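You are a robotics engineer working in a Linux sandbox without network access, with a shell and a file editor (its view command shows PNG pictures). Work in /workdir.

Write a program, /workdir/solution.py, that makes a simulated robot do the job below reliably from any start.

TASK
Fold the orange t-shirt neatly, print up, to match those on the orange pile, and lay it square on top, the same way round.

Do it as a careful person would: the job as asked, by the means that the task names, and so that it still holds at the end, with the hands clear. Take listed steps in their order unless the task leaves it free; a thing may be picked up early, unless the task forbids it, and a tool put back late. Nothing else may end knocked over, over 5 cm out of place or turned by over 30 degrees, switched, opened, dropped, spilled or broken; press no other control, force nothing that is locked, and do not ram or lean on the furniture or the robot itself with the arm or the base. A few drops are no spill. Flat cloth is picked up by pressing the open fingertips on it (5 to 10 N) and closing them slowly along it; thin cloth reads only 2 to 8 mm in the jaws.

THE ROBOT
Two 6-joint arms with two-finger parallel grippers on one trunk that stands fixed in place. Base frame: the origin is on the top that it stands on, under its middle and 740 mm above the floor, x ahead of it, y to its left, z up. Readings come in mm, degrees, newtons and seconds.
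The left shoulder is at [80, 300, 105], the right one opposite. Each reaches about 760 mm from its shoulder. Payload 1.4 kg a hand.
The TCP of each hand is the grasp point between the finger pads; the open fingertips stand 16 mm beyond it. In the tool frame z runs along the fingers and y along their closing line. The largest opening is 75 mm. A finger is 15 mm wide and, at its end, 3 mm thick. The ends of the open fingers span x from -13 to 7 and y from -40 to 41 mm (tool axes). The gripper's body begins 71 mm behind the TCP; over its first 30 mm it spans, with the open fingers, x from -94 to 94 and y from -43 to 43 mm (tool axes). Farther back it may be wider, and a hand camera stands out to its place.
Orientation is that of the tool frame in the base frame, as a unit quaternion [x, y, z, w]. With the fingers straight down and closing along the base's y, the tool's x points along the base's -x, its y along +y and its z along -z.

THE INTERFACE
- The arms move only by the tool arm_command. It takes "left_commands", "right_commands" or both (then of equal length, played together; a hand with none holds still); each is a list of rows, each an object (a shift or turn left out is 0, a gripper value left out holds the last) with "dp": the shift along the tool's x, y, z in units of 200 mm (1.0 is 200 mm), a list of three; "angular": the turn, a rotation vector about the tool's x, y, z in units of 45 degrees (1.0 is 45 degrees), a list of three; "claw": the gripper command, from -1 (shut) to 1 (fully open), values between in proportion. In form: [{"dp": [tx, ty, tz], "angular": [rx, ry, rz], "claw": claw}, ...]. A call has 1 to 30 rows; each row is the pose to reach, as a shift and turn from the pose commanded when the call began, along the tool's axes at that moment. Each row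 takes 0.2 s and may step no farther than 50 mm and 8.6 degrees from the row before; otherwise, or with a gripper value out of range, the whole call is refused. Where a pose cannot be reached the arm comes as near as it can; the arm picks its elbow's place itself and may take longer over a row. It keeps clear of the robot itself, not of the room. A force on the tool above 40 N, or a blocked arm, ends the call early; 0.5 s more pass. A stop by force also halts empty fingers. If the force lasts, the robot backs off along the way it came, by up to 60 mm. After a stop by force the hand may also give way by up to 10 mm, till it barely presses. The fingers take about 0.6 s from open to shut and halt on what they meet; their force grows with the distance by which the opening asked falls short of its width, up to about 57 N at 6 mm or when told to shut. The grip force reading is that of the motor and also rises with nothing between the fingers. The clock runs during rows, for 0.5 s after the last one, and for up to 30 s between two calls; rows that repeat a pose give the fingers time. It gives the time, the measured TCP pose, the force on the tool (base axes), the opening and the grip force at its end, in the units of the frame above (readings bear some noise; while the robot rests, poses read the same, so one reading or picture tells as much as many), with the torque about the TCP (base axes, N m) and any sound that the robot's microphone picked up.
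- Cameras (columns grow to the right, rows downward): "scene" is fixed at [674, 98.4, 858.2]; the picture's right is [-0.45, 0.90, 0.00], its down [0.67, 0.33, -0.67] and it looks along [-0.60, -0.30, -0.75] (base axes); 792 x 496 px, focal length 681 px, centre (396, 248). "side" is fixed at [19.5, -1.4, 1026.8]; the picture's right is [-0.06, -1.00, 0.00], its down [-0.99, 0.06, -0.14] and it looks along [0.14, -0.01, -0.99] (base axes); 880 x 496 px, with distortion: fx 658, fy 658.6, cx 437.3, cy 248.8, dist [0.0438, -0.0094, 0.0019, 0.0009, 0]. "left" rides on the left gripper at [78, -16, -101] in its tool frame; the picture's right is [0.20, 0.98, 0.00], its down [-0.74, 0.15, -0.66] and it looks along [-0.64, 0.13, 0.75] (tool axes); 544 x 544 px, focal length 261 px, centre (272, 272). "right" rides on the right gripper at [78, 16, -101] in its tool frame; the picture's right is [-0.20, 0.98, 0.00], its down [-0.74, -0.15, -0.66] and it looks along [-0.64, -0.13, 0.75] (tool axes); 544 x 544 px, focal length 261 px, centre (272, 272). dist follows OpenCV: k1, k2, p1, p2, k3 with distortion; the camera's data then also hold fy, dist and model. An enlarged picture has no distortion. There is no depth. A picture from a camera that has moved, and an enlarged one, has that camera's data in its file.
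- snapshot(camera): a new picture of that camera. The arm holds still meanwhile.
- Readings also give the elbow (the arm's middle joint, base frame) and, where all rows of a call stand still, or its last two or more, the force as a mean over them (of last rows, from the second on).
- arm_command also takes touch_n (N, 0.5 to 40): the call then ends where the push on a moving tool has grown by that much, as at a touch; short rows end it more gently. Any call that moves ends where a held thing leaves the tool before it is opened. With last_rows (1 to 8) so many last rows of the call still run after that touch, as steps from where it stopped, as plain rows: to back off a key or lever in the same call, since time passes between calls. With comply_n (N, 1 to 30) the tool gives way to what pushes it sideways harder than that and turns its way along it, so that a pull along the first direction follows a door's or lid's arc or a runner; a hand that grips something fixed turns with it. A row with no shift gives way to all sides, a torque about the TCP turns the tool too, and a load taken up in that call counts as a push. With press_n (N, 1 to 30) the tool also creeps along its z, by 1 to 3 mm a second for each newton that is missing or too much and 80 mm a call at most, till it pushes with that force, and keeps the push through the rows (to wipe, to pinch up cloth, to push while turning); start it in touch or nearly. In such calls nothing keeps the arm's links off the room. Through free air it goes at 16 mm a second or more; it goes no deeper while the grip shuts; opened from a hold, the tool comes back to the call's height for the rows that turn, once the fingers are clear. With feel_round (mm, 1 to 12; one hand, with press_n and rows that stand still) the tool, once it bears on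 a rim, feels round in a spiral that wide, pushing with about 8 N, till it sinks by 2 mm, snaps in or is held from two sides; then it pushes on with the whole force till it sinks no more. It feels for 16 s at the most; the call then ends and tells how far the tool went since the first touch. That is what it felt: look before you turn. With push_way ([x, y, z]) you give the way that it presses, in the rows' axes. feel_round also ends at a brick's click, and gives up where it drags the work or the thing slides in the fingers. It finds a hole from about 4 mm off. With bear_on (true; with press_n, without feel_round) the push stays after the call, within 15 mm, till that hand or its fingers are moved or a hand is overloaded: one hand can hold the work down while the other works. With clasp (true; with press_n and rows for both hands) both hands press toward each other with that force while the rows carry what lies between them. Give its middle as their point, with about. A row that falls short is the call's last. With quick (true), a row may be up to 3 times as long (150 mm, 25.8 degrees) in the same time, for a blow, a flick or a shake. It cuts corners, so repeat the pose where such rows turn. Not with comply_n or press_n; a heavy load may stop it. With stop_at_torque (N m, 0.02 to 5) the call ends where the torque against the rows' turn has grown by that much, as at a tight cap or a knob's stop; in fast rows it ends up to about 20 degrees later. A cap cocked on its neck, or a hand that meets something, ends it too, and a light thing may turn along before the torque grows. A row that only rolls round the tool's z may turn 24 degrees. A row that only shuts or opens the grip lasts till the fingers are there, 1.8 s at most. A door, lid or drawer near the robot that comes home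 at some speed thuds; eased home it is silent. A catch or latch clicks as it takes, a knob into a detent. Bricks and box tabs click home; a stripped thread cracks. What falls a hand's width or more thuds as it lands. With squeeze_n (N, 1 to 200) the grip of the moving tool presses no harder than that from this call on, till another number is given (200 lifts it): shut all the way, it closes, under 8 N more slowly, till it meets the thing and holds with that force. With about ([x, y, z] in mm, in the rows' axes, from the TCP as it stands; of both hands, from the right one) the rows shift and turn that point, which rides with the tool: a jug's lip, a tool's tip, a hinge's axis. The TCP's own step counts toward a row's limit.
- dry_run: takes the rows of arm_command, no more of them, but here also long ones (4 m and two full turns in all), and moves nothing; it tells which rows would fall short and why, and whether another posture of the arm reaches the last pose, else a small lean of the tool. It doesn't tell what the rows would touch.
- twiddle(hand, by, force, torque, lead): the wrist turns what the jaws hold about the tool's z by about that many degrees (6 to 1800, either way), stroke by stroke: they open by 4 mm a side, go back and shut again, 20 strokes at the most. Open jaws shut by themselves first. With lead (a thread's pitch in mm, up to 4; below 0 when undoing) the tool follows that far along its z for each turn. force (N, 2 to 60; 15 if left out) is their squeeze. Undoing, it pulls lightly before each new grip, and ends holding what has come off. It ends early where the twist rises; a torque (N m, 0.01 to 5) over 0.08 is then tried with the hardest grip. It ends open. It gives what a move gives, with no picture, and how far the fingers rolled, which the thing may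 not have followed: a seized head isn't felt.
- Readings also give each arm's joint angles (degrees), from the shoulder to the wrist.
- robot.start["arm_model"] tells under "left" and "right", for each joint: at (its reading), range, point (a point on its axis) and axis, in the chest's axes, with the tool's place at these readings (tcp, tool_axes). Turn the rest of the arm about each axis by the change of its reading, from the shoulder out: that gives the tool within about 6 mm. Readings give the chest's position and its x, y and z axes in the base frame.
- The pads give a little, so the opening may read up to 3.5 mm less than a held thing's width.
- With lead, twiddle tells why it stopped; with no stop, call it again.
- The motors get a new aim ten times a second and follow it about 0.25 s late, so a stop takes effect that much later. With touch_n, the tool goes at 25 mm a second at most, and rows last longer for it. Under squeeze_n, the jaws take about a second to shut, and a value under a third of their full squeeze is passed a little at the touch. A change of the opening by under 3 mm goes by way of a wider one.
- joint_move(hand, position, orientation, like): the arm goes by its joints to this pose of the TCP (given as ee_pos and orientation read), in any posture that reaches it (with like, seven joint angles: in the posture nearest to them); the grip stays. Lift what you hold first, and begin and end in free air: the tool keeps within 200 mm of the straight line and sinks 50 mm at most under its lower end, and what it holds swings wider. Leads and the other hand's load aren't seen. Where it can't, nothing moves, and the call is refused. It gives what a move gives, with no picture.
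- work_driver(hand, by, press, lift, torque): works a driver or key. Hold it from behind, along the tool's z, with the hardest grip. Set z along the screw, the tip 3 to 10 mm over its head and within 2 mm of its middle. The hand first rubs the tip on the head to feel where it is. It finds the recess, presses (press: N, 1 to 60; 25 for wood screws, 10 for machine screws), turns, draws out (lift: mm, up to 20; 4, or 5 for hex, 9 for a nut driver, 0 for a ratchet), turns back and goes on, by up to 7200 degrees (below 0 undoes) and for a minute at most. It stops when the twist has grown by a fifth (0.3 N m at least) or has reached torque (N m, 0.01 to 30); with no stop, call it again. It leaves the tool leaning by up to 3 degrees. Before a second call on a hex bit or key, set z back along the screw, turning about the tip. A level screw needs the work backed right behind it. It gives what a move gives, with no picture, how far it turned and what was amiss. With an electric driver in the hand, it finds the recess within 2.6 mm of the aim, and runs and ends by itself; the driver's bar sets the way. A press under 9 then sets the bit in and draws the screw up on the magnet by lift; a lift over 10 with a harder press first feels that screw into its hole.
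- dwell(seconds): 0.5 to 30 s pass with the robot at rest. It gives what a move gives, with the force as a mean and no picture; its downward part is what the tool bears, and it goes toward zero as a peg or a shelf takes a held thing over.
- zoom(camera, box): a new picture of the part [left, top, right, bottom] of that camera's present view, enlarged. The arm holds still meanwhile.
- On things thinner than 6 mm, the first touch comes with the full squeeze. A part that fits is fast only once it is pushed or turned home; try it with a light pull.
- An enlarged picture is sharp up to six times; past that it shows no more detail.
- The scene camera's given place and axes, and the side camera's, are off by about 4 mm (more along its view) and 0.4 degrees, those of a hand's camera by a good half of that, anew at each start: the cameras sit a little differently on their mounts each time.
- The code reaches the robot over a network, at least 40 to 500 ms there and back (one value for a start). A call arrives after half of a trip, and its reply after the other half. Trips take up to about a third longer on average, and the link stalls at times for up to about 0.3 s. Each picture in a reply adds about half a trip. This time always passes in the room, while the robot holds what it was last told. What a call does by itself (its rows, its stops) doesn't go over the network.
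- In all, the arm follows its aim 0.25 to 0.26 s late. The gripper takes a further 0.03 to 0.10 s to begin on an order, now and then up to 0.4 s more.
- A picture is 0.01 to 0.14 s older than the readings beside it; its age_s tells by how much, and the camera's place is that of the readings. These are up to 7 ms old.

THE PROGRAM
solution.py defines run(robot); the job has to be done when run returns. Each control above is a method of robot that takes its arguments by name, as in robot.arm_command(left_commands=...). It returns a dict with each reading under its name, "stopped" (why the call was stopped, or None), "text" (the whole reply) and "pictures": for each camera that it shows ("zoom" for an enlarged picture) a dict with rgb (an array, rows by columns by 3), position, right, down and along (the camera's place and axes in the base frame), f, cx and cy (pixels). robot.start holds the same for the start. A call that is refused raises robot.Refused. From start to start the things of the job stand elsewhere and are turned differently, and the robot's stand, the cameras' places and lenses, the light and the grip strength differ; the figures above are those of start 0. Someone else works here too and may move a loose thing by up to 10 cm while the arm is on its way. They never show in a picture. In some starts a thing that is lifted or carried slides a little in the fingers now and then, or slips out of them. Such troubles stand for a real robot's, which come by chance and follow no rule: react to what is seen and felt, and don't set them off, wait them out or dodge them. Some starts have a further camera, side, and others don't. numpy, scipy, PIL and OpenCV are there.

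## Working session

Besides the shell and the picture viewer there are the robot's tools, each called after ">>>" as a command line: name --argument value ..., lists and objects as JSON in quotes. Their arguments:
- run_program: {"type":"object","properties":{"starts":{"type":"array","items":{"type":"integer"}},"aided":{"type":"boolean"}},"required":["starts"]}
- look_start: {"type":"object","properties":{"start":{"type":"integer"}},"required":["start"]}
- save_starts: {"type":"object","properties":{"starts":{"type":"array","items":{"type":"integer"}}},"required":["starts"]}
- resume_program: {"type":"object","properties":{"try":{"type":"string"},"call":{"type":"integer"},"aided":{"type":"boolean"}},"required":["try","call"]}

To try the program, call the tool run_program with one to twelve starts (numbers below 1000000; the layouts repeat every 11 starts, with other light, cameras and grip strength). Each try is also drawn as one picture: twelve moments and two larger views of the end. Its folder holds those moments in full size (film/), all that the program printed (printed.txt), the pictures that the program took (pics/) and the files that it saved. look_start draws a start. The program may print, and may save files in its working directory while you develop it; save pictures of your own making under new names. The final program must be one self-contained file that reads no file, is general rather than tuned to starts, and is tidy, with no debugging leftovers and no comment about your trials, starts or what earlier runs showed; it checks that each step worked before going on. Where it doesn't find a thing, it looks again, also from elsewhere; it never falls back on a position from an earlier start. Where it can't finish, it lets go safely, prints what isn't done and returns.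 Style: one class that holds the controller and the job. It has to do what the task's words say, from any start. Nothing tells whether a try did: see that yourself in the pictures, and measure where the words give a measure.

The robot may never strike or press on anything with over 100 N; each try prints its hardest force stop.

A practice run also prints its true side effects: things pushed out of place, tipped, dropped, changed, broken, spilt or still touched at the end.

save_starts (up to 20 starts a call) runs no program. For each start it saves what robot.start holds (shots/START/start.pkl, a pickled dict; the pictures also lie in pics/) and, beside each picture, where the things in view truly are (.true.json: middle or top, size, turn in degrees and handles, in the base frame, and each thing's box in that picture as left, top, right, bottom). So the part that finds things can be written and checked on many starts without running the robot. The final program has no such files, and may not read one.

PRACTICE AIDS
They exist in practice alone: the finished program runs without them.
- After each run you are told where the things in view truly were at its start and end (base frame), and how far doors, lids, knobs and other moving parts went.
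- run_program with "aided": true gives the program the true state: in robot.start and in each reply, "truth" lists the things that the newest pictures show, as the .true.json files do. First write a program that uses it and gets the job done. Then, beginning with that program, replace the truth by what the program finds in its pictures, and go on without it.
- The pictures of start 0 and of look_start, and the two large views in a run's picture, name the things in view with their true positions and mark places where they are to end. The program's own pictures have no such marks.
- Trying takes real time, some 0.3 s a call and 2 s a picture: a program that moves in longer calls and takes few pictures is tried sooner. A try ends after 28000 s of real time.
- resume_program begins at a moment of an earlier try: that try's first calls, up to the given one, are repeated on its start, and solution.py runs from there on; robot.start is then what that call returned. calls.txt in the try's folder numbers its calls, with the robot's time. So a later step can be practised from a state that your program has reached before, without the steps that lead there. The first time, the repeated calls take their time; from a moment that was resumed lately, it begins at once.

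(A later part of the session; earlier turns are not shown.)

```bash
cd /workdir; sed -n 1,300p src/d_job.py
```

```text
    # ------------------------------------------------------- spreading the shirt

    def pinch_tip(self, view, tip, hands=HANDS):
        """Pinch a tip with the hand that suits it best; gives that hand, or None after a miss."""
        grip = self.grip_at(view, tip)
        return next(iter(self.pinch_any(*({hand: grip} for hand in hands)) or [None]))

    def draw_out(self, hand):
        """Let the shirt hang from one hand, then trail it across the table."""
        def to(x, y, z):
            at = [x, SIDE[hand] * y, z]
            return {hand: {'at': at, 'yaw': self.outward(hand, at), 'lean': 0}}

        self.move(to(290, 50, 350), to(290, -30, 600))
        self.move(to(290, -30, 490), to(290, -30, 610), to(290, -30, 490), to(290, -30, 600), quick=True)
        self.move(to(270, -170, 540), to(310, 290, 60))

    def take_ends(self, view, tip):
        """Take the shirt by a tip and by the end that then hangs lowest; false where that fails."""
        hand = self.pinch_tip(view, tip)
        for again in (True, True, False):
            if not hand:
                return False
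            self.draw_out(hand)
            for _ in range(2):
                view = self.look()
                distance = np.linalg.norm(view['points'] - self.pose(hand)[0][:2], axis=1)
                other = self.pinch_tip(view, view['points'][np.argmax(distance)], [OTHER[hand]])
                if other:
                    break
            if other and distance.max() > (400 if again else 250):
                return True
            self.release([hand])
            hand = other
        self.release()
        return False

    def hang_up(self, height, creased=False):
        """Raise the held edge level in front of the robot, pull it taut and shake the shirt out; gives its length.

        For a crease the hands turn along with it; else they face ahead.
        """
        left, right = (self.aim[hand][:2] for hand in HANDS)
        span, turn = np.linalg.norm(left - right), wrap(heading(left - right) - 90)
        legs = []
        for share, z in ((.1, 200), (.4, height - 100), (.7, height), (1, height)):
            middle = (1 - share) * (left + right) / 2 + share * np.array([385, 0])
            legs.append({})
            for hand in HANDS:
                at = np.r_[middle + SIDE[hand] * span / 2 * towards(90 + (1 - share) * turn), z]
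                at[0] = np.clip(at[0], 150 + .35 * z, self.wall - 70)
                yaw = self.aim[hand][3] - (share * turn if creased else min(1.5 * share, 1) * self.aim[hand][3])
                legs[-1][hand] = {'at': at, 'yaw': self.rolled(hand, at, yaw), 'lean': 0}
        self.move(*legs)
        if not all(map(self.holds, HANDS)):
            raise RuntimeError('the shirt slipped from a hand')
        while span < 620:
            span += 40
            self.move({hand: {'at': [385, SIDE[hand] * span / 2, height]} for hand in HANDS})
            reached = self.pose('left')[0][1] - self.pose('right')[0][1]
            if span - reached > 20:
                break
        self.move(*({hand: {'at': [x, SIDE[hand] * (reached + 8) / 2, height]} for hand in HANDS}
                    for x in (310, 420, 310, 385)), quick=True)
        return reached + 8

    def lay_across(self):
        """Hang the shirt up from both hands and lay it down towards the robot; true where a short edge is held.

        From a short edge it is laid at a slant, which brings a shoulder within reach of the other side's hand.
        """
        span = self.hang_up(540)
        short = span < 375
        hang, far = (460, min(self.edge - 5, self.wall - 80, 500)) if short else (370, min(self.limit, 500))
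        near, slant = (115 if far > 460 else 100) + np.clip(span - 350, 0, 200) * .55, -9 * self.hem_side * short
        slack = max(hang - 50 - far + near, 0)
        middle = (far + near) / 2 if short else near
        path = [(far, hang + 60), (far, hang), (middle, max(hang - far + middle, 50)),
                (middle, max(hang - far + middle - slack, 50)), (near, 50)]
        self.move(*({hand: {'at': np.r_[[near, 0] + (x - near) * towards(slant)
                                        + SIDE[hand] * span / 2 * towards(90 + slant), z]} for hand in HANDS}
                    for x, z in path))
        return short

    def better_grip(self, view):
        """With the shirt laid down in both hands, take one step towards holding both hem corners.

        A hem that lies free is taken at once; a free hem corner pairs with the one that is held;
        holding both sleeves frees the hem. False where no such grip was got.
        """
        ends = {hand: self.pose(hand)[0][:2] for hand in HANDS}
        hem = self.find_hem(view)
        if hem:
            self.release(rest=False)
            return self.pinch_hem(view, hem)
        sleeve, corner = self.find_sleeve(view), self.find_corner(view, ends)
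        tip = sleeve[0] if sleeve else view['points'][np.argmax(view['points'][:, 0])]
        hand = min(HANDS, key=lambda h: np.linalg.norm(ends[h] - (sleeve[1] if sleeve else tip)))
        if sleeve and np.linalg.norm(ends[hand] - tip) > 310:
            hand = OTHER[hand]
        elif corner and not (sleeve and np.linalg.norm(corner[0] - tip) < 60):
            tip, hand = corner[0], OTHER[corner[1]]
        elif tip[0] < ends[hand][0] + 90:
            return False
        self.release([hand], rest=False)
        return bool(self.pinch_tip(view, tip, [hand]))

    def pinch_hem(self, view, corners):
        corners = sorted(corners, key=lambda corner: -corner[1])
        return bool(self.pinch_any({hand: self.grip_at(view, corner) for hand, corner in zip(HANDS, corners)}))

    def fold_line(self, view, lie):
        """Points on the cloth along the fold line of one side, from the shoulder to the hem."""
        down = np.arange(-40, 560, 2.)
        line = self.on_table(lie, np.c_[FOLDED_WIDTH / 2 - 5 * down / HEM[1], down])
        line = line[self.sample(view['mask'], line, 0) > 0]
        if len(line) < 100:
            raise RuntimeError('the shirt does not lie where it was seen')
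        return line

    def lay_sideways(self, span, path, slant=0, shift=0):
        """Move the held side of the shirt through (x, z, extra height of the collar's end) points, and let go."""
        legs = []
        for x, z, extra in path:
            legs.append({'step': 30})
            for hand in HANDS:
                at = np.r_[[340, shift] + (x - 340) * towards(slant) + SIDE[hand] * span / 2 * towards(90 + slant),
                           z + extra * (SIDE[hand] != self.hem_side)]
                at[0] = min(at[0], self.wall - 48)
                legs[-1][hand] = {'at': at, 'yaw': self.rolled(hand, at, self.aim[hand][3] + slant)}
        self.move(*legs)
        self.release()

    def turn_sideways(self, view, lie):
        """With the hem in both hands, trade one corner for the other side's shoulder and lay the shirt sideways."""
        hand = HANDS[self.hem_side > 0]
        line = self.fold_line(view, lie)[8:]
        line = line[line[:, 0] <= self.limit]
        self.release([hand], rest=False)
        shoulder = next((spot for spot in line[:40:5] if self.pinch_poses(hand, spot, lie[2], play=15)), line[40])
        if not self.pinch_any({hand: (shoulder, lie[2])}, play=15, through=True):
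            return False
        self.lay_sideways(self.hang_up(450), SIDEWAYS, 5 * self.hem_side)
        return True

    def open_out(self, view, attempt):
        """Work round the shirt till it lies flat from its hem, then lay it sideways; false where that fails."""
        hem, sleeve = self.find_hem(view), self.find_sleeve(view)
        outermost = view['points'][np.argmax(view['points'] @ towards(70 * np.sin(2.4 * attempt)))]
        if self.pinch_hem(view, hem) if hem else self.take_ends(view, sleeve[0] if sleeve and attempt else outermost):
            for _ in range(7):
                short = self.lay_across()
                view = self.look()
                lie, slack, body, sleeves = self.fit_pattern(view, 180 - 9 * self.hem_side, True)
                if short and body < 32 and sleeves < 72 and slack < 160:
                    if self.turn_sideways(view, lie):
                        return True
                    break
                if not self.better_grip(view):
                    break
            self.release()
        return False

    # ----------------------------------------------------------------- folding

    def hang_by_fold_line(self, view, lie):
        """Pinch both ends of the far side's fold line and lift the shirt, so that this side drops behind it."""
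        hem_hand = HANDS[self.hem_side < 0]
        line = self.fold_line(view, lie)
        if not self.pinch_any({OTHER[hem_hand]: (line[8], lie[2]), hem_hand: (line[-12], lie[2] + 180)},
                              play=10, through=True):
            raise RuntimeError('the side could not be pinched')
        return self.hang_up(450, creased=True)

    def turn_over(self, view, lie):
        """Lay the shirt on its other face."""
        self.lay_sideways(self.hang_by_fold_line(view, lie), SIDEWAYS)

    def fold_sides(self, view, lie):
        """From print up: lay one side on the table and the body back over it, with the other side hanging under.

        The strip is laid turned towards the pile and off its side, which leaves room for the hands and for the pile.
        """
        far, wider = min(self.edge - 25, self.wall - 95, 445), self.wider
        path = np.array([(-111 - wider, 430, 0), (-111 - wider, 373, 0), (-244, 240 + wider, 15), (-135, 208 + wider, 10),
                         (-60, 160 + wider, 0), (-12, 85, 0), (0, 26, 0)]) + [far, 0, 0]
        self.lay_sideways(self.hang_by_fold_line(view, lie), path, 12 * self.pile_side, -40 * self.pile_side)

    def measure_strip(self, view):
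        """The folded strip: its lie and length, its near and far edges slice by slice, and how far its print is off centre."""
        lie = np.array([0., 0, 90 * self.hem_side + 12 * self.pile_side])
        for _ in range(2):
            across, down = self.in_pattern(lie, view['points']).T
            top, bottom = np.percentile(down, [.2, 99])
            if bottom - top < 330:
                raise RuntimeError('the sides did not fold under')
            levels = np.arange(top + 55, bottom - 15, 10)
            edges = np.array([[side(across[np.abs(down - level) < 3]) for side in (np.min, np.max)] for level in levels])
            slope, middle = np.polyfit(levels - top, edges.mean(1), 1)
            lie[:2] = self.on_table(lie, [middle, top])
            lie[2] -= self.hem_side * np.degrees(np.arctan(slope))
        flask = self.find_flask(view)
        return {'lie': lie, 'length': bottom - top + 4, 'edges': edges - edges.mean(),
                'off': np.inf if flask is None else self.in_pattern(lie, flask)[0]}

    @staticmethod
    def neat(strip):
        widths, edges = np.ptp(strip['edges'], axis=1), strip['edges']
        return (strip['length'] > HEM[1] - 30 and abs(strip['off']) < 20 and np.abs(widths - FOLDED_WIDTH).max() < 25
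                and ((edges - np.median(edges, 0)) * [-1, 1]).max() < 14)

    def make_strip(self):
        """Get the shirt flat and both its sides folded under it; gives the strip, or None."""
        turns = None
        for attempt in range(14):
            view = self.look()
            lie, slack, body, sleeves = self.fit_pattern(view, 90 * self.hem_side, False)
            flask = self.find_flask(view)
            off = self.in_pattern(lie, flask)[0] if flask is not None else 0
            flat = body < 20 and abs(slack) < 25 and sleeves < 45
            if turns is None and flat:
                turns = 0
            if turns is None or turns > 4 or body > 45 or slack > 130 or abs(off) > 50:
                turns = 0 if self.attempt(self.open_out, view, attempt) else None
                continue
            lie[:2] = self.on_table(lie, [.8 * off, 0])
            turns += 1
            if view['print'].sum() < 120 or not flat:
                self.attempt(self.turn_over, view, lie)
            elif strip := self.attempt(self.fold_strip, view, lie):
                return strip
        return None

    def fold_strip(self, view, lie):
        """Fold the sides under and give the strip; one that is not neat is opened again, to be folded to a better width."""
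        self.fold_sides(view, lie)
        view = self.look(10)
        strip = self.measure_strip(view)
        if self.neat(strip):
            return strip
        near, far = np.median(strip['edges'], 0)
        self.wider = np.clip(self.wider + .6 * (FOLDED_WIDTH - far + near), -20, 25)
        self.turn_over(view, np.r_[self.on_table(strip['lie'], [far - 16 - FOLDED_WIDTH / 2, 0]), strip['lie'][2]])
        return None

    # --------------------------------------------------------------- the pile

    @property
    def near_hand(self):
        return HANDS[self.pile_side < 0]

    @staticmethod
    def on_packet(pose, point):
        """A point (towards the collar, to the left of that) of a folded shirt at pose (x, y, heading of the collar)."""
        return pose[:2] + point[0] * towards(pose[2]) + point[1] * towards(pose[2] + 90)

    @staticmethod
    def in_packet(pose, points):
        return (points - pose[:2]) @ towards(pose[2] + np.array([0, 90])).T

    def beyond(self, pose, points):
        """How far points lie outside a folded shirt at that pose."""
        return (np.abs(self.in_packet(pose, points)) - [FOLDED_LENGTH / 2, FOLDED_WIDTH / 2]).max(-1)

    def viewpoint(self, hand, centre, radius):
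        """A goal from which the hand's camera sees a disc past the fingers, as nearly from above as may be."""
        picture = self.robot.start['pictures'][hand]
        at, axes = (np.array(self.robot.start[hand + '_ee_pos']),
                    Rotation.from_quat(self.robot.start[hand + '_orientation']).as_matrix())
        mount = axes.T @ (picture['position'] - at)
        optics = axes.T @ np.array([picture[axis] for axis in ('right', 'down', 'along')]).T
        swing, reach, z, roll, tip, nod = (grid.ravel() for grid in np.meshgrid(
            self.outward(hand, centre) + np.arange(-45, 46, 15), np.arange(170, 421, 50), np.arange(220, 381, 40),
            np.arange(-100, 101, 25), np.arange(5, 56, 10), (0, -15, -30)))
        at = np.c_[BASE[hand][:2] + reach[:, None] * towards(swing), z]
        yaw = swing + roll
        lean = tip[:, None] * towards(swing) + nod[:, None] * towards(yaw)
        axes = tool_axes(yaw, lean)
        rim = np.c_[centre + radius * towards(np.arange(0, 360, 30)), np.full(12, 45)]
        eye = at + axes @ mount
        ray = (rim - eye[:, None]) @ (axes @ optics)
        column, row = (ray[..., k] / np.maximum(ray[..., 2], 1) * picture['f'] for k in (0, 1))
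        outside = np.maximum.reduce([np.abs(column) - picture['cx'] + 15, -row - picture['cy'] + 15, row + 25]).max(1)
        cost = 5 * np.maximum(outside, 0) + np.linalg.norm(eye[:, :2] - centre, axis=1) + .3 * z
        k = np.argmin(np.where(self.free(hand, at, axes), cost, np.inf))
        return {'at': at[k], 'yaw': yaw[k], 'lean': lean[k], 'jaw': 75}

    def overlook(self, hand, near, top, radius=185):
        """The folded shirt near a place, from above: its pose and its points as (towards the collar, left); or None."""
        self.swing(hand, self.viewpoint(hand, near, radius))
        flask, collar, points = self.read_print(self.snapshot(hand), near, top)
        if collar is None:
            return None
        pose = np.r_[flask + FLASK * towards(collar), collar]
        return pose, self.in_packet(pose, points)

    def find_pile(self):
        """Look for the pile on both sides of the robot; it settles which way round the shirt is folded."""
        shown = sum(self.top_view(self.snapshot(camera), PILE_TOP)[0] * np.sign(MAP_Y) * (np.abs(np.abs(MAP_Y) - 550) < 130)
                    for camera in self.cameras).sum()
```

```bash
cd /workdir; sed -n 300,600p src/d_job.py
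```

```text
                    for camera in self.cameras).sum()
        for x, hand in product((170, 330, 60), sorted(HANDS, key=lambda hand: -SIDE[hand] * shown)):
            found = self.overlook(hand, np.array([x, 530 * SIDE[hand]]), PILE_TOP, 230)
            self.swing(hand, self.resting(hand))
            if found and SIDE[hand] * found[0][1] > 300:
                self.pile, self.pile_side = found[0], SIDE[hand]
                self.hem_side = SIDE[hand] if abs(wrap(self.pile[2])) < 90 else -SIDE[hand]
                return True
        return False

    def locate_top(self, top):
        """The pile's uppermost shirt, as overlook gives it. Its print is also read from close by, where tilt does not tell."""
        hand, near, found = self.near_hand, self.pile[:2], None
        for radius, aside in ((185, 0), (215, 0), (250, 60), (250, -60)):
            found = self.overlook(hand, near + [aside, 0], top, radius) or found
            if found and np.linalg.norm(found[0][:2] - near) < 45:
                break
            near = found[0][:2] if found else near
        if not found:
            raise RuntimeError('the print on the pile does not show')
        flask = self.on_packet(found[0], (-FLASK, 0))
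        yaw = self.outward(hand, flask)
        self.swing(hand, {'at': np.r_[flask + 30 * towards(yaw), top + 60], 'yaw': yaw, 'lean': 0, 'jaw': 75})
        close = self.read_print(self.snapshot(hand), flask, top)[0]
        if close is not None and np.linalg.norm(close - flask) < 55:
            found[0][:2] += close - flask
        return found

    def locate_pile(self):
        """Update the pile's pose; gives the points of all that is orange there."""
        seen, points = self.locate_top(self.top)
        collar = self.pile[2] + wrap(seen[2] - self.offset[2] - self.pile[2])
        self.pile = np.r_[self.on_packet(np.r_[seen[:2], collar], -self.offset), collar]
        return self.on_packet(seen, points.T[..., None])

    def stroke(self, pose, shift):
        """How the near hand slides the pile by a shift, its fingers square to a side and in line with the middle.

        Gives (cost, first goal, last place), with the fingertips at the height of the table.
        """
        hand, way, distance = self.near_hand, heading(shift), np.linalg.norm(shift)
        skew = wrap(way - pose[2], 90)
        half = (FOLDED_LENGTH if abs(wrap(way - pose[2], 180)) < 45 else FOLDED_WIDTH) / 2
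        tips = pose[:2] + (np.linspace(-35, distance, 5) - (half + 8) / np.cos(np.radians(skew)))[:, None] * towards(way)
        foot = BASE[hand][:2] + np.array(list(product((-35, 35), np.arange(-100, 101, 25))))
        room = self.beyond(pose, foot - np.linspace(0, 1, 11)[:, None, None] * shift).min(1)
        room = room.min() + max(25 - room[0], 0)
        if room < 0 or cdist(tips, foot).min() < 70 or cdist(tips, BASE[hand][None, :2]).min() < 160:
            return np.inf, None, None
        tip, back = (grid.ravel() for grid in np.meshgrid(np.arange(-25, 6, 5.), (0, 180)))
        outward = self.outward(hand, tips[2])
        yaw, lean = outward + wrap(way - skew + back - outward), tip[:, None] * towards(way - skew)
        axes = np.repeat(tool_axes(yaw, lean), 5, 0)
        at = np.tile(np.c_[tips, np.zeros(5)], (len(yaw), 1)) - 16 * axes[:, :, 2]
        cost = ((tip - 4) / np.where(back, 9, 4)) ** 2 + (skew / 18) ** 2 + np.exp(3 - room / 6)
        cost[~self.free(hand, at + 8 * UP, axes).reshape(-1, 5).all(1)] = np.inf
        k = np.argmin(cost)
        return cost[k], {'at': at[5 * k], 'yaw': yaw[k], 'lean': lean[k], 'jaw': 75}, at[5 * k + 4]

    def next_stroke(self, goal):
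        """The shift that begins the best way of one or two strokes round the arm's foot to a pose; None where none helps."""
        start, offset = np.r_[self.pile[:2], goal[2]], goal[:2] - self.pile[:2]
        ways = towards(goal[2] + np.add.outer(np.arange(0, 360, 90), np.arange(-28, 29, 7)))
        routes = [[way * (way @ offset)] for way in ways.reshape(-1, 2) if way @ offset > 15]
        for side, turn in product(range(4), (1, 3)):
            for pair in map(np.array, product(ways[side], ways[(side + turn) % 4])):
                lengths = np.linalg.solve(pair.T, offset)
                if lengths.min() > 25:
                    routes.append(pair * lengths[:, None])
        best = (offset @ offset / 150, None)
        for shifts in routes:
            cost, pose = np.sum((offset - np.sum(shifts, 0)) ** 2) / 150, start
            for shift in shifts:
                if cost < best[0]:
                    cost += 2.5 + self.stroke(pose, shift)[0]
                    pose = pose + np.r_[shift, 0]
            if cost < best[0]:
                best = cost, shifts[0]
        return best[1]

    def feel_table(self, hand, goal):
        """Lower the fingertips to a goal on the table; gives the height that they read there, or None on the pile."""
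        above = goal['at'] + (self.top + 45) * UP
        self.swing(hand, {**goal, 'at': above})
        for height in sorted({self.top - 20, PILE_TOP - 20, 0}, reverse=True):
            self.move({hand: {'at': goal['at'] + height * UP}, 'step': 15})
            if self.lag(hand)[2] < -18:
                self.move({hand: {'at': above}})
                return None
        self.move({hand: {'by': -14 * UP}})
        return self.pose(hand)[0][2] - goal['at'][2]

    def push(self, begin, end):
        """Push the pile's lowest shirt along, with the open fingertips just clear of the table, where they would jam."""
        hand, way = self.near_hand, unit(end - begin['at'])
        for back in (0, 25):
            start = begin['at'] - back * way
            floor = self.feel_table(hand, {**begin, 'at': start})
            if floor is not None:
                break
        else:
            raise RuntimeError('the fingers came down on the pile')
        height = floor + 10
        self.move({hand: {'at': start + height * UP}})
        for at in np.linspace(start, end + 8 * way, 2 + int(np.linalg.norm(end - start) / 45))[1:]:
            self.move({hand: {'at': at + height * UP}, 'step': 15})
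            jammed = self.lag(hand) @ way > 28
            height += 3 if jammed else .6 * (floor + 6 + at[2] - self.pose(hand)[0][2])
        self.move({hand: {'by': 5 * UP - 35 * way}}, {hand: {'by': (self.top + 35) * UP}})

    def slide_pile(self, goal):
        """Slide the pile as near to a pose as strokes bring it; gives its points as last seen."""
        points = self.locate_pile() if self.unsure else None
        for _ in range(6):
            shift = self.next_stroke(goal)
            if shift is None:
                break
            _, begin, end = self.stroke(np.r_[self.pile[:2], goal[2]], shift)
            left = shift * (.45 if np.linalg.norm(shift) > 215 else 0)  # A long way is checked midway.
            self.unsure = True
            self.push(begin, end - np.r_[left, 0])
            self.pile = np.r_[self.pile[:2] + shift - left, goal[2]]
            points = self.locate_pile()
        self.unsure = False
        self.swing(self.near_hand, self.resting(self.near_hand))
        return points

    def fetch_pile(self, strip):
        """Slide the pile up to the strip, where both hands reach it."""
        self.locate_pile()
        if self.home is None:
            self.home = self.pile
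        edges = strip['edges']
        cloth = self.on_table(strip['lie'], list(product(np.linspace(edges.min(), edges.max(), 9), np.linspace(0, HEM[1] + 5, 9))))
        x = 312 + .55 * max(-self.pile_side * wrap(self.home[2], 180), 0)
        places = [np.array([x, self.pile_side * y, self.home[2]]) for y in range(300, 421, 5)]
        self.slide_pile(next((place for place in places if self.beyond(place, cloth).min() > 30), places[-1]))

    def return_pile(self):
        """Slide the pile back to where it stood; true where it is there."""
        self.slide_pile(self.home)
        return np.linalg.norm(self.pile[:2] - self.home[:2]) < 35

    # ----------------------------------------------------------------- stacking

    def lay_on_pile(self, begin, grips, target, height):
        """Lift the shirt by its fold, which the hands hold at `begin`, and lay it at a pose on the pile, collar first.

        `begin` is the fold's middle and the heading of the collar; `grips` gives each hand's place along the fold.
        """
        yaws = {hand: self.aim[hand][3] - begin[2] for hand in HANDS}
        target = np.r_[target[:2], begin[2] + wrap(target[2] - begin[2])]

        def stop(fold, z):
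            tips = {hand: np.r_[self.on_packet(fold, (0, grips[hand])), z] for hand in HANDS}
            return {hand: (tip, self.rolled(hand, tip, yaws[hand] + fold[2])) for hand, tip in tips.items()}

        def fold_at(back):
            return np.r_[self.on_packet(target, (back + 12 - FOLDED_LENGTH / 2, 0)), target[2]]

        arc = ((215, 258), (215, 225), (180, 197), (137, 162), (90, 120), (45, 73), (0, 24))
        laying = [stop(fold_at(back), PILE_TOP + z) for back, z in arc]
        if height:
            lifting = laying[:0:-1]
        else:
            lifting = [stop(begin, z) for z in (100, 150, 200, 250)]
            lifting += [stop(begin + k * (fold_at(215) - begin), PILE_TOP + 266) for k in np.arange(0, 1, .1)]
        legs = self.keep_apart(lifting + laying)
        for part in (legs[:-7], legs[-7:-3], legs[-3:], legs[-1:]):
            lags = {hand: .7 * self.lag(hand) for hand in HANDS}
            self.move(*({**{hand: {**leg[hand], 'at': leg[hand]['at'] + lags[hand]} for hand in HANDS}, 'step': 25}
                        for leg in part))
            self.stage('lay%d' % len(part), self.pile)
            if not all(map(self.holds, HANDS)):
                raise RuntimeError('the shirt slipped from a hand')
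        self.release(jaw=28)
        return fold_at(0), legs[-1]

    def stack(self, strip):
        """Fold the strip in half onto the pile, and lay it again where it is off; true where it lies square."""
        self.fetch_pile(strip)
        strip = self.measure_strip(self.look(10))
        if not self.neat(strip):
            raise RuntimeError('the folded sides have come open')
        lie, fold = strip['lie'], FOLDED_LENGTH + 6
        ends = self.on_table(lie, np.c_[strip['edges'][18:22].mean(0) + [14, -14], [fold, fold]])
        spots = dict(zip((OTHER[self.near_hand], self.near_hand), ends[np.argsort(ends[:, 0])]))
        if not self.pinch_any({hand: (spot, lie[2] + 90) for hand, spot in spots.items()}, play=10, through=True):
            raise RuntimeError('the middle could not be pinched')
        begin = np.r_[ends.mean(0), lie[2] + 180]
        grips = {hand: 1.03 * self.in_packet(begin, spot)[1] for hand, spot in spots.items()}
        half = [FOLDED_LENGTH / 2, np.ptp(strip['edges'], axis=1).mean() / 2]
        corners = np.array(list(product((-1, 1), (-1, 1)))) * half - [0, self.hem_side * strip['off']]
        target, height = self.pile.copy(), 0
        for again in (True, True, False):
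            begin, goals = self.lay_on_pile(begin, grips, target, height)
            seen, points = self.locate_top(PACKET_TOP)
            self.swing(self.near_hand, self.resting(self.near_hand))
            laid = self.in_packet(self.pile, self.on_packet(seen, corners.T[..., None]))
            off = np.abs(np.r_[laid.min(0), laid.max(0)] - np.outer([-1, 1], [FOLDED_LENGTH / 2, FOLDED_WIDTH / 2]).ravel()).max()
            over = np.percentile(self.beyond(self.pile, self.on_packet(seen, points.T[..., None])), 99.7)
            self.top, self.offset = PACKET_TOP, np.r_[self.in_packet(self.pile, seen[:2]), wrap(seen[2] - self.pile[2])]
            self.note('laid', self.offset, laid.mean(0), off, over)
            if max(off, over - 4) < self.RELAY or not again or max(off, over) > 70:
                break
            target -= .85 * np.r_[self.on_packet(self.pile, laid.mean(0)) - self.pile[:2], self.offset[2]]
            height = PILE_TOP
            self.pinch_fold(goals)
        return max(off, over) < 25

    RELAY = 17

    def pinch_fold(self, goals):
        """Take the folded shirt on the pile again where the hands let go of it."""
        if not self.hover({hand: {**goal, 'at': goal['at'] + 60 * UP, 'jaw': 36} for hand, goal in goals.items()}):
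            raise RuntimeError('the hands cannot get back to the fold')
        self.move({hand: {'at': goal['at'] + 20 * UP} for hand, goal in goals.items()})
        self.move({**{hand: {'at': goal['at'] + .7 * self.lag(hand) - 22 * UP} for hand, goal in goals.items()}, 'step': 15},
                  {**{hand: {'jaw': 0} for hand in HANDS}, 'rows': 5, 'slowly': True}, {'left': {}, 'right': {}, 'rows': 3})
        if not all(map(self.holds, HANDS)):
            raise RuntimeError('the fold could not be pinched')

    def clear_pile(self):
        """Take the shirt off the pile, or from beside it, and set it down in the middle of the table."""
        view = self.look()
        away = self.beyond(self.pile, view['points'])
        if away.max() > 90:
            hand = self.pinch_tip(view, view['points'][np.argmax(away)])
        else:
            grips = ({self.near_hand: (self.pile[:2], self.pile[2] + turn)} for turn in (0, 90))
            hand = self.pinch_any(*grips, height=PILE_TOP + 10) and self.near_hand
        if not hand:
            return False
        for at in (np.r_[self.aim[hand][:2], 250], [290, 120 * self.pile_side, 560], [300, -60 * self.pile_side, 560],
                   [300, -60 * self.pile_side, 110]):
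            self.move({hand: {'at': self.ahead(at), 'yaw': self.outward(hand, self.ahead(at)), 'lean': 0}})
        self.release([hand])
        self.top, self.offset, self.unsure = PILE_TOP, np.zeros(3), True
        return True

    # ------------------------------------------------------------------ the job

    def stage(self, *a):
        pass

    note = stage

    def attempt(self, step, *arguments):
        """A step's result; where it goes wrong, the hands let go and return to rest, and the result is None."""
        try:
            return step(*arguments)
        except (RuntimeError, self.robot.Refused) as trouble:
            print('Trouble:', trouble)
            self.recover()
            return None

    def job(self):
        """Fold and stack the shirt, afresh where it does not come out right; gives what is left undone."""
        self.move({hand: self.resting(hand) for hand in HANDS})
        self.rest_joints = {hand: self.state[hand + '_joint angles'] for hand in HANDS}
        self.survey_table()
        if not any(self.attempt(self.find_pile) for _ in range(2)):
            return 'the pile was not found, so the shirt is not folded'
        for tries_left in range(self.TRIES - 1, -1, -1):
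            strip = self.make_strip()
            if not strip:
                return 'the shirt could not be folded neatly and is not on the pile'
            square = self.attempt(self.stack, strip)
            if not square and tries_left:
                any(self.attempt(self.clear_pile) for _ in range(3))
            if self.home is not None and not any(self.attempt(self.return_pile) for _ in range(3)):
                return 'the pile is not back in its place' + ('' if square else ', and the shirt is not square on it')
            if square:
                return None
        return 'the shirt does not lie square on the pile'

    TRIES = 4

    def run(self):
        try:
            undone = self.job()
        except (RuntimeError, self.robot.Refused) as trouble:
            undone = f'the work was broken off: {trouble}'
            with suppress(RuntimeError, self.robot.Refused):
                self.recover()
        print(f'Not done: {undone}.' if undone else 'The shirt lies folded on its pile.')


def run(robot):
    ShirtFolder(robot).run()
```

```bash
cd /workdir; cat src/z_dev.py src/z_push.py; cat dev/mock.py; cat dev/rows.py; cat dev/ed.py; ls dev; ls runs | tail -30
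```

```text
import os, pickle, time, traceback
class Spy:
    def __init__(s,robot): s.r=robot; s.start=robot.start; s.Refused=robot.Refused; s.n=0; s.f=open('log.txt','w'); s.t0=time.time(); s.truth=None; s.pile=None; s.piles={}; s.clock=0; s.note(robot.start)
    def note(s,r):
        for t in r.get('truth') or []:
            if t['name']=='orange t-shirt': s.truth=t
            if t['name'].startswith('folded'): s.piles[t['centre'][2]>22]=t
            if t['name'].startswith('folded') and t['centre'][2]>22: s.pile=t
    def say(s,*a): print(*[np.round(x,1).tolist() if isinstance(x,(np.ndarray,float,np.floating)) else x for x in a],file=s.f,flush=True)
    def __getattr__(s,name):
        def call(**k):
            r=getattr(s.r,name)(**k); s.n+=1; s.note(r); s.clock=r.get('clock') or s.clock
            odd=[l[:260] for l in r['text'].split('\n') if not l.startswith(('left_','right_','left joints','right joints','stops so','chest','clock','truth'))]
            if name=='arm_command':
                import sys; fr=sys._getframe(); names=[]
                while fr: names.append(fr.f_code.co_name); fr=fr.f_back
                hs=[h for h in HANDS if h+'_commands' in k]
                s.say('#%d'%s.n,'/'.join([n for n in names if n not in('call','move','wrapped')][:2][::-1]),len(k[hs[0]+'_commands']),'t=%.0f/%.0f'%(s.clock,time.time()-s.t0),*['%s%s F%s w%s'%(h[0],np.int_(r[h+'_ee_pos']).tolist(),np.int_(r[h+'_contact_force']).tolist(),r[h+'_grip_width']) for h in hs],odd or '')
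            elif name not in('snapshot','zoom') and 'every row' not in r['text']: s.say('#%d'%s.n,name,odd)
            return r
        return call
class Dev(ShirtFolder):
    def px(s,p): return int((860-p[1])/2),int((680-p[0])/2)
    def flush(s):
        if getattr(s,'im',None) is not None: cv2.imwrite(s.imname,s.im[20:330,230:630])
    def look(s,*a):
        import sys; v=super().look(*a); r=s.robot; who=sys._getframe(1).f_code.co_name
        s.im=np.ascontiguousarray(v['rgb'][...,::-1]); s.imname='v%03d_%s.png'%(r.n,who)
        if r.truth:
            for p,t in zip(r.truth['own_corners']+[r.truth['neck']],'HHSSN'): cv2.putText(s.im,t,(s.px(p)[0]-3,s.px(p)[1]+3),0,0.3,(255,255,255),1)
            r.say('   T',np.int_(r.truth['own_corners']).tolist(),np.int_(r.truth['neck']).tolist(),r.truth['lies_open'],r.truth['top_z'])
        r.say('   look',who,'area',v['mask'].sum()*4,'print',v['print'].sum())
        pickle.dump(dict(mask=np.packbits(v['mask']),seen=np.packbits(v['seen']),rgb=cv2.imencode('.jpg',v['rgb'],[1,97])[1],truth=r.truth,edge=s.edge,wall=s.wall),open(s.imname[:-3]+'pkl','wb'))
        s.flush(); return v
    def fit_pattern(s,v,down,whole):
        lie,k,b,sl=super().fit_pattern(v,down,whole); s.robot.say('   fit',down,lie,float(k),float(b),float(sl))
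        if b<55:
            P=np.vstack([PATTERN[::-1]*[-1,1],PATTERN]); P=P-np.outer(P[:,1]>260,[0,k])
            cv2.polylines(s.im,[np.array([s.px(p) for p in s.on_table(lie,P)])],False,(0,255,0),1); cv2.putText(s.im,'%.0f %.0f %.0f'%(k,b,sl),(470,45+20*whole),0,.7,(0,255,255),1); s.flush()
        return lie,k,b,sl
    def pinch_any(s,*c,**k):
        for g in c[0].values(): cv2.circle(s.im,s.px(g[0]),6,(255,255,0),2)
        s.flush(); o=super().pinch_any(*c,**k)
        if not o: s.robot.say('   NOPINCH',c)
        return o
    def hang_up(s,*a,**k):
        if s.robot.clock>s.stop and a[0]>500 or s.robot.clock>s.stop+110: raise RuntimeError('flat: out of time')
        o=super().hang_up(*a,**k); s.robot.say('   span',o)
        if a[0]<500: cv2.imwrite('z%03d_hang.jpg'%s.robot.n,s.snapshot('scene')['rgb'][...,::-1])
        return o
    stop=270
    def pinch(s,goals,*a):
        ok=super().pinch(goals,*a); s.robot.say('   PINCH',ok,*[(h,np.int_(g['at'][:2]).tolist(),int(g['yaw']),np.int_(g['lean']).tolist()) for h,g in goals.items()]); return ok
    def measure_strip(s,*a):
        o=super().measure_strip(*a); s.robot.say('   strip',o[0],o[1],np.int_(o[2][::4].T).tolist()); return o
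    def stage(s,name,pose):
        s.robot.say('   stage',name,pose); s.closeup(name,pose,260 if name=='hang' else 210,150 if name=='hang' else 30); s.robot.say('   T',s.robot.truth)
    def slabs(s): return [np.int_(np.r_[t['centre'][:2],wrap(t['yaw']+90)]).tolist() for k,t in sorted(s.robot.piles.items())]
    def read_pile(s,p,near,top):
        o=super().read_pile(p,near,top); n=s.robot.n; cv2.imwrite('h%03d.jpg'%n,p['rgb'][...,::-1]); pickle.dump(dict(p=p,near=near,top=top,piles=s.robot.piles,truth=s.robot.truth,pose={h:s.pose(h) for h in HANDS}),open('h%03d.pkl'%n,'wb'))
        s.robot.say('   read',o and o[0].round(),o and len(o[2])*4,'slabs',s.slabs()); return o
    def locate_pile(s,*a):
        o=super().locate_pile(*a); s.robot.say('   located',o,'slabs',s.slabs()); return o
    def push(s,b,e,top):
        w=unit((e-b['at'])[:2]); s.robot.say('   push',int(heading(w)),int(np.linalg.norm(e-b['at'])-35),'skew',int(wrap(heading(w)-s.pile[2],90)),'lean',int(round(np.linalg.norm(b['lean'])*np.sign(b['lean']@w))),'from',s.pile); super().push(b,e,top)
    def next_stroke(s,goal):
        s.robot.say('   route',goal); return super().next_stroke(goal)
    def feel_table(s,*a):
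        o=super().feel_table(*a); s.robot.say('   floor',o); return o
    def fold_sides(s,*a):
        o=super().fold_sides(*a); s.closeup('strip',(340,0),260); return o
    def neat(s,length,edges):
        o=super().neat(length,edges); s.robot.say('   neat',o); return o or (s.robot.clock>s.stop-30 and length>400 and np.ptp(edges,axis=1).mean()<290)
    def closeup(s,name,c,half=200,z=10):
        for cam in s.cameras:
            p=s.robot.start['pictures'][cam]; P=np.array([[c[0]+i*half,c[1]+j*half,z] for i in(-1,1) for j in(-1,1)]); u,v,_=s.project(p,P); h,w=p['rgb'].shape[:2]
            box=[int(max(u.min(),0)),int(max(v.min(),0)),int(min(u.max(),w)),int(min(v.max(),h))]
            if box[2]-box[0]>40 and box[3]-box[1]>40:
                q=s.robot.zoom(camera=cam,box=box)['pictures']['zoom']; nm='z%03d_%s_%s'%(s.robot.n,name,cam); cv2.imwrite(nm+'.jpg',q['rgb'][...,::-1],[1,97])
                pickle.dump(dict(p={k:v for k,v in q.items() if k!='rgb'},pose={h:s.pose(h) for h in HANDS},truth=s.robot.truth,piles=s.robot.piles,pile=s.pile),open(nm+'.pkl','wb'))
    def handview(s,name,hand,goal):
        s.move({hand:goal}); p=s.snapshot(hand); pickle.dump(dict(p=p,pile=s.robot.pile,truth=s.robot.truth,pose=s.pose(hand)),open('h_%s.pkl'%name,'wb')); cv2.imwrite('h_%s.jpg'%name,p['rgb'][...,::-1])
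    def fixed(s,name): pickle.dump(dict(p={c:s.snapshot(c) for c in s.cameras},pile=s.robot.pile,piles=s.robot.piles,truth=s.robot.truth,pose={h:s.pose(h) for h in HANDS}),open('f_%s.pkl'%name,'wb'))
    def job(s):
        r=s.robot; r.say('edge',s.edge,s.wall,s.pile,s.pile_side,s.hem_side); first=s.slabs()
        h=s.hem_side*90.+12*s.pile_side; lie=np.r_[[min(s.edge-25,s.wall-95,445)-100,-61*s.pile_side]-245*towards(h),h]
        s.fetch_pile(lie,np.array([[-105,105.]])); s.closeup('staged',s.pile,200,40); s.slide_pile(s.home,PACKET_TOP-31,18)
        s.swing(s.near_hand,s.resting(s.near_hand)); print('DONE',r.clock,first,s.slabs())
def run(robot):
    try: Dev(Spy(robot)).run()
    except Exception: print(traceback.format_exc()[-900:])
class Exp(Dev):
    def pinch_any(s,grips,**k):
        k.pop('through'); cost,goals=s.best_pair({h:s.pinch_poses(h,*g,0,**k) for h,g in grips.items()},(-15,65)); assert s.hover(goals)
        s.move({h:{'jaw':0} for h in HANDS}); return True
    def holds(s,h): return True
    def stage(s,name,pose):
        if name in('lay4','lay1'): s.closeup(name,pose,190,50)
    def job(s):
        r=s.robot; r.say('edge',s.edge,s.wall,s.pile,s.pile_side,s.hem_side); first=s.slabs()
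        h=s.hem_side*90.+12*s.pile_side; lie=np.r_[[min(s.edge-25,s.wall-95,445)-100,-61*s.pile_side]-245*towards(h),h]; edges=np.tile([-105.,105],(40,1))
        s.fetch_pile(lie,edges); s.swing(s.near_hand,s.resting(s.near_hand)); s.closeup('staged',s.pile,190,40); s.deliver(lie,edges); s.slide_pile(s.home,PILE_TOP)
        s.swing(s.near_hand,s.resting(s.near_hand)); print('DONE',r.clock)
def run(robot):
    try: Exp(Spy(robot)).run()
    except Exception: print(traceback.format_exc()[-400:])
"""kinematic stand-in: checks reach and arm-to-arm gaps of every planned move"""
import os,sys,pickle,numpy as np
exec(''.join(open('/workdir/src/'+f).read() for f in ('a_head.py','b_motion.py','c_vision.py','d_job.py')))
class R:
    Refused=KeyError
    def __init__(s,st): s.start=st; s.p={h:(np.array(st[h+'_ee_pos']),Rotation.from_quat(st[h+'_orientation']).as_matrix()) for h in HANDS}; s.t=0; s.span=500; s.verbose=True
    def dry_run(s,**k):
        n=len(next(iter(k.values()))); B={}
        for h in HANDS:
            p,A=s.p[h]; rows=k.get(h+'_commands',[dict(dp=[0,0,0],angular=[0,0,0])]*n)
            B[h]=solve_arm(h,np.array([p+A@np.array(r['dp'])*200 for r in rows]),np.array([A@Rotation.from_rotvec(np.radians(np.array(r['angular'])*45)).as_matrix() for r in rows]))[1]
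        gap=min((cdist(l[:,:3],r[:,:3])-l[:,3:]-r[:,3]).min() for l,r in zip(B['left'],B['right']))
        if gap<15: print('   dry short',int(gap))
        return dict(text='ok' if gap>=15 else 'short')
    def joint_move(s,hand,position,orientation,like):
        print('   JOINT MOVE'); s.p[hand]=(np.array(position,float),Rotation.from_quat(orientation).as_matrix()); return s.out
    def arm_command(s,quick=False,**k):
        P={h:[s.p[h]] for h in HANDS}; n=len(next(iter(k.values())))
        for h in HANDS:
            p,A=s.p[h]
            for i in range(n):
                r=k[h+'_commands'][i] if h+'_commands' in k else dict(dp=[0,0,0],angular=[0,0,0])
                q=(p+A@np.array(r['dp'])*200,A@Rotation.from_rotvec(np.radians(np.array(r['angular'])*45)).as_matrix())
                d=np.linalg.norm(q[0]-P[h][-1][0]); a=np.degrees(Rotation.from_matrix(q[1]@P[h][-1][1].T).magnitude())
                assert d<=50*(3 if quick else 1) and a<=8.6*(3 if quick else 1),(d,a)
                P[h].append(q)
            s.p[h]=P[h][-1]
        B={h:solve_arm(h,np.array([a for a,b in P[h]]),np.array([b for a,b in P[h]])) for h in HANDS}
        gap=[(cdist(l[:,:3],r[:,:3])-l[:,3:]-r[:,3]).min() for l,r in zip(B['left'][1],B['right'][1])]
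        kk=np.argmin(gap); l,r=B['left'][1][kk],B['right'][1][kk]; D=cdist(l[:,:3],r[:,:3])-l[:,3:]-r[:,3]; ij=np.unravel_index(D.argmin(),D.shape); NM=['up']*5+['fore']*6+['wr0','motor','wr','wr2']+['rail']*2+['body']*2+['cam0','cam']+['fin']*2
        pair=(NM[ij[0]],np.int_(l[ij[0],:3]).tolist(),NM[ij[1]],np.int_(r[ij[1],:3]).tolist()) if min(gap)<25 else ''
        low=min((B[h][1][:,:-2,2]-B[h][1][:,:-2,3]).min() for h in HANDS)
        s.t+=n*.2+.8; fr=sys._getframe(2).f_code.co_name
        tilt={h:int(np.degrees(np.arccos(np.clip(-s.p[h][1][2,2],-1,1)))) for h in HANDS}
        if s.verbose or min(gap)<25 or low<-15 or not all(B[h][0].all() for h in HANDS): print(' ',fr,n,'gap %.0f@%d low %.0f'%(min(gap),np.argmin(gap),low),'bad',[int((~B[h][0]).sum()) for h in HANDS],*[(np.int_(s.p[h][0]).tolist(),tilt[h]) for h in HANDS],pair)
        out=dict(stopped=None,text='')
        for h in HANDS: out.update({h+'_ee_pos':s.p[h][0],h+'_orientation':Rotation.from_matrix(s.p[h][1]).as_quat(),h+'_grip_width':3.})
        d=out['left_ee_pos'][1]-out['right_ee_pos'][1]
        if fr=='hang_up' and d>s.span: out['left_ee_pos']=out['left_ee_pos']-[0,(d-s.span)/2,0]; out['right_ee_pos']=out['right_ee_pos']+[0,(d-s.span)/2,0]
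        s.out=out; return out
def poly(P):
    m=np.zeros(MAP_X.shape,'u1'); cv2.fillPoly(m,[np.int32(np.c_[(860-P[:,1])/2,(680-P[:,0])/2].round())],1); mask=m>0
    b=max(cv2.findContours(m,cv2.RETR_EXTERNAL,cv2.CHAIN_APPROX_NONE)[0],key=len)[:,0]; b=np.c_[MAP_X[b[:,1],0],MAP_Y[0,b[:,0]]]
    return dict(mask=mask,seen=np.ones_like(mask),outline=resample(ndimage.gaussian_filter1d(b,1.2,axis=0,mode='wrap'),4),points=np.c_[MAP_X[mask],MAP_Y[mask]],print=np.zeros(3))
full=np.vstack([PATTERN[::-1]*[-1,1],PATTERN]); clip=lambda lo,hi,b=999:np.c_[np.clip(full[:,0],lo,hi),np.minimum(full[:,1],b)]
PILES=[(450,np.inf,(205,520,180)),(550,550,(106,-549,30)),(600,600,(123,-561,3)),(600,600,(192,-582,-13)),(497,np.inf,(271,509,182)),(600,600,(187,-554,31)),(600,600,(207,-536,16)),(600,600,(240,-520,-1)),(600,600,(176,-505,17)),(600,600,(111,-567,-20)),(600,600,(180,-536,30))]
def make(edge,wall,verbose,side=-1):
    r=R(pickle.load(open('/workdir/shots/0/start.pkl','rb'))); r.verbose=verbose; F=ShirtFolder(r); F.edge=edge; F.wall=wall; F.limit=min(edge-12,wall-56); F.hem_side=side; F.rest_joints=dict(left=0,right=0); F.along=False
    F.move({h:F.resting(h) for h in HANDS}); return r,F
def front(edge,wall,verbose,along):
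    r,F=make(edge,wall,verbose); F.pile_side=1 if wall>1e4 else -1; F.look=lambda *a:poly(F.on_table(np.array([340,250,-90.]),clip(-105,105))); side=F.hem_side; F.along=along
    def hold(a,b,span):
        r.span=span; assert F.pinch_any({'left':a,'right':b}); print('lay',F.lay_across())
    hold(([310,290],-90),([300,-150],90),520); F.release(rest=False); hold(([F.limit-10,150],-135),([F.limit-10,-150],135),340)
    lie=np.array([545,0,180.-9*side]); lie[:2]=np.array([115,0])-HEM[1]*towards(lie[2])*.97
    v=poly(F.on_table(lie,full)); lie=F.fit_pattern(v,180-9*side,True); print(lie); r.span=414
    assert F.turn_sideways(v,lie[0])
    lie=np.array([305,-253*side,side*93.]); v=poly(F.on_table(lie,clip(-107,999))); print(lie,F.fit_pattern(v,90*side,False))
    F.turn_over(v,lie); F.fold_sides(v,lie)
def back(edge,wall,pile,verbose):
    r,F=make(edge,wall,verbose); side=F.hem_side; F.STAGE=int(os.environ.get('XS',300))
    F.pile_side=int(np.sign(pile[1])); h=side*90.+12*F.pile_side; lie=np.r_[[min(edge-25,wall-95,445)-100,-40*F.pile_side-21*F.pile_side]-245*towards(h),h]; v=poly(F.on_table(lie,clip(-105,105))); lie,length,edges=F.measure_strip(v,[0,0,90*side])
    F.snapshot=lambda c:None; F.read_pile=lambda p,near,top:(F.pile.copy(),F.on_packet(F.pile,(-73,0)),[0]); F.feel_table=lambda h,g,t:(ft(h,g,t),5)[1]; F.read_print=lambda *a:None
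    pu=F.push; ft=ShirtFolder.feel_table.__get__(F)
    def push(b,e,top):
        w=unit((e-b['at'])[:2]); print('  push',int(heading(w)),int(np.linalg.norm(e-b['at'])-35),'skew',int(wrap(heading(w)-F.pile[2],90)),'lean',int(round(np.linalg.norm(b['lean'])*np.sign(b['lean']@w))),'yaw',int(b['yaw']),'from',F.pile); pu(b,e,top)
    F.push=push
    F.stage=lambda n,p:print('   ',n,[(np.int_(F.sent[h][0]).tolist(),int(np.degrees(np.arccos(-F.sent[h][1][2,2])))) for h in HANDS]) if n in('lay4','lay1') else 0
    F.pile=np.array(pile,float); hand=F.near_hand
    F.swing(hand,F.viewpoint(hand,np.array([170,530*SIDE[hand]]),230)); F.swing(hand,F.resting(hand))
    F.fetch_pile(lie,edges); F.swing(hand,F.resting(hand)); F.deliver(lie,edges); F.locate_pile(F.pile,72); print("miss",F.slide_pile(F.home,72)); F.swing(hand,F.resting(hand)); print(r.t)
if __name__=='__main__':
  import traceback
  np.set_printoptions(precision=1,suppress=True,legacy='1.25')
  if 'f' in sys.argv[1]:
   for i,a in enumerate([(600,600),(550,550),(450,np.inf),(497,np.inf)]):
    for al in (0,):
     print('==',a,al)
     try: front(*a,i==0 and al==0,al)
     except (RuntimeError,AssertionError) as e: print('ERR',traceback.format_exc()[-500:])
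  if 'b' in sys.argv[1]:
   for i,a in enumerate(PILES):
     print('==',i,a)
     try: back(*a,str(i) in sys.argv[2:])
     except (RuntimeError,AssertionError) as e: print('ERR',traceback.format_exc()[-400:])
"""rows.py RUN starts... : one row of looks per start"""
import sys,glob,cv2,numpy as np,os
run=sys.argv[1]; W=int(os.environ.get('W',230)); C=int(os.environ.get('C',8)); pat=os.environ.get('P','')
rows=[]
for s in sys.argv[2:]:
    fs=[f for f in sorted(glob.glob(f'/workdir/runs/{run}_start{s}/v*.png')) if any(p in f for p in pat.split(',')) and not (os.environ.get('X') and os.environ['X'] in f)]
    ims=[]
    for f in fs:
        im=cv2.imread(f)[:,30:370]; im=cv2.resize(im,(W,int(W*310/340)),interpolation=cv2.INTER_AREA); im=np.clip(im*1.2,0,255).astype('u1')
        cv2.putText(im,s+' '+os.path.basename(f)[1:-4][:12],(2,12),0,.45,(0,255,255),1); ims.append(im)
    if not ims: continue
    while len(ims)%C: ims.append(0*ims[0])
    rows+=[np.hstack(ims[i:i+C]) for i in range(0,len(ims),C)]
cv2.imwrite('/workdir/v/m.jpg',np.vstack(rows),[1,90])
def sub(f,a,b):
    f='/workdir/src/'+f; s=open(f).read(); assert s.count(a)==1,(f,a,s.count(a)); open(f,'w').write(s.replace(a,b))
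def between(f,a,b,new):
    f='/workdir/src/'+f; s=open(f).read(); i=s.index(a); j=s.index(b,i) if b else len(s); open(f,'w').write(s[:i]+new+s[j:])
base0.py
base1.py
base2.py
chain.py
e3.py
ed.py
hi.py
kin.py
m.py
mock.py
rows.py
tips.py
util.py
vis1.py
014_start20
014_start21
015_start12
015_start13
015_start14
015_start15
015_start16
015_start17
016_start11
016_start12
016_start13
016_start14
016_start15
016_start16
016_start17
016_start18
016_start19
016_start20
016_start21
017_start11
017_start12
017_start13
017_start14
017_start15
017_start16
017_start17
017_start18
017_start19
017_start20
017_start21
```

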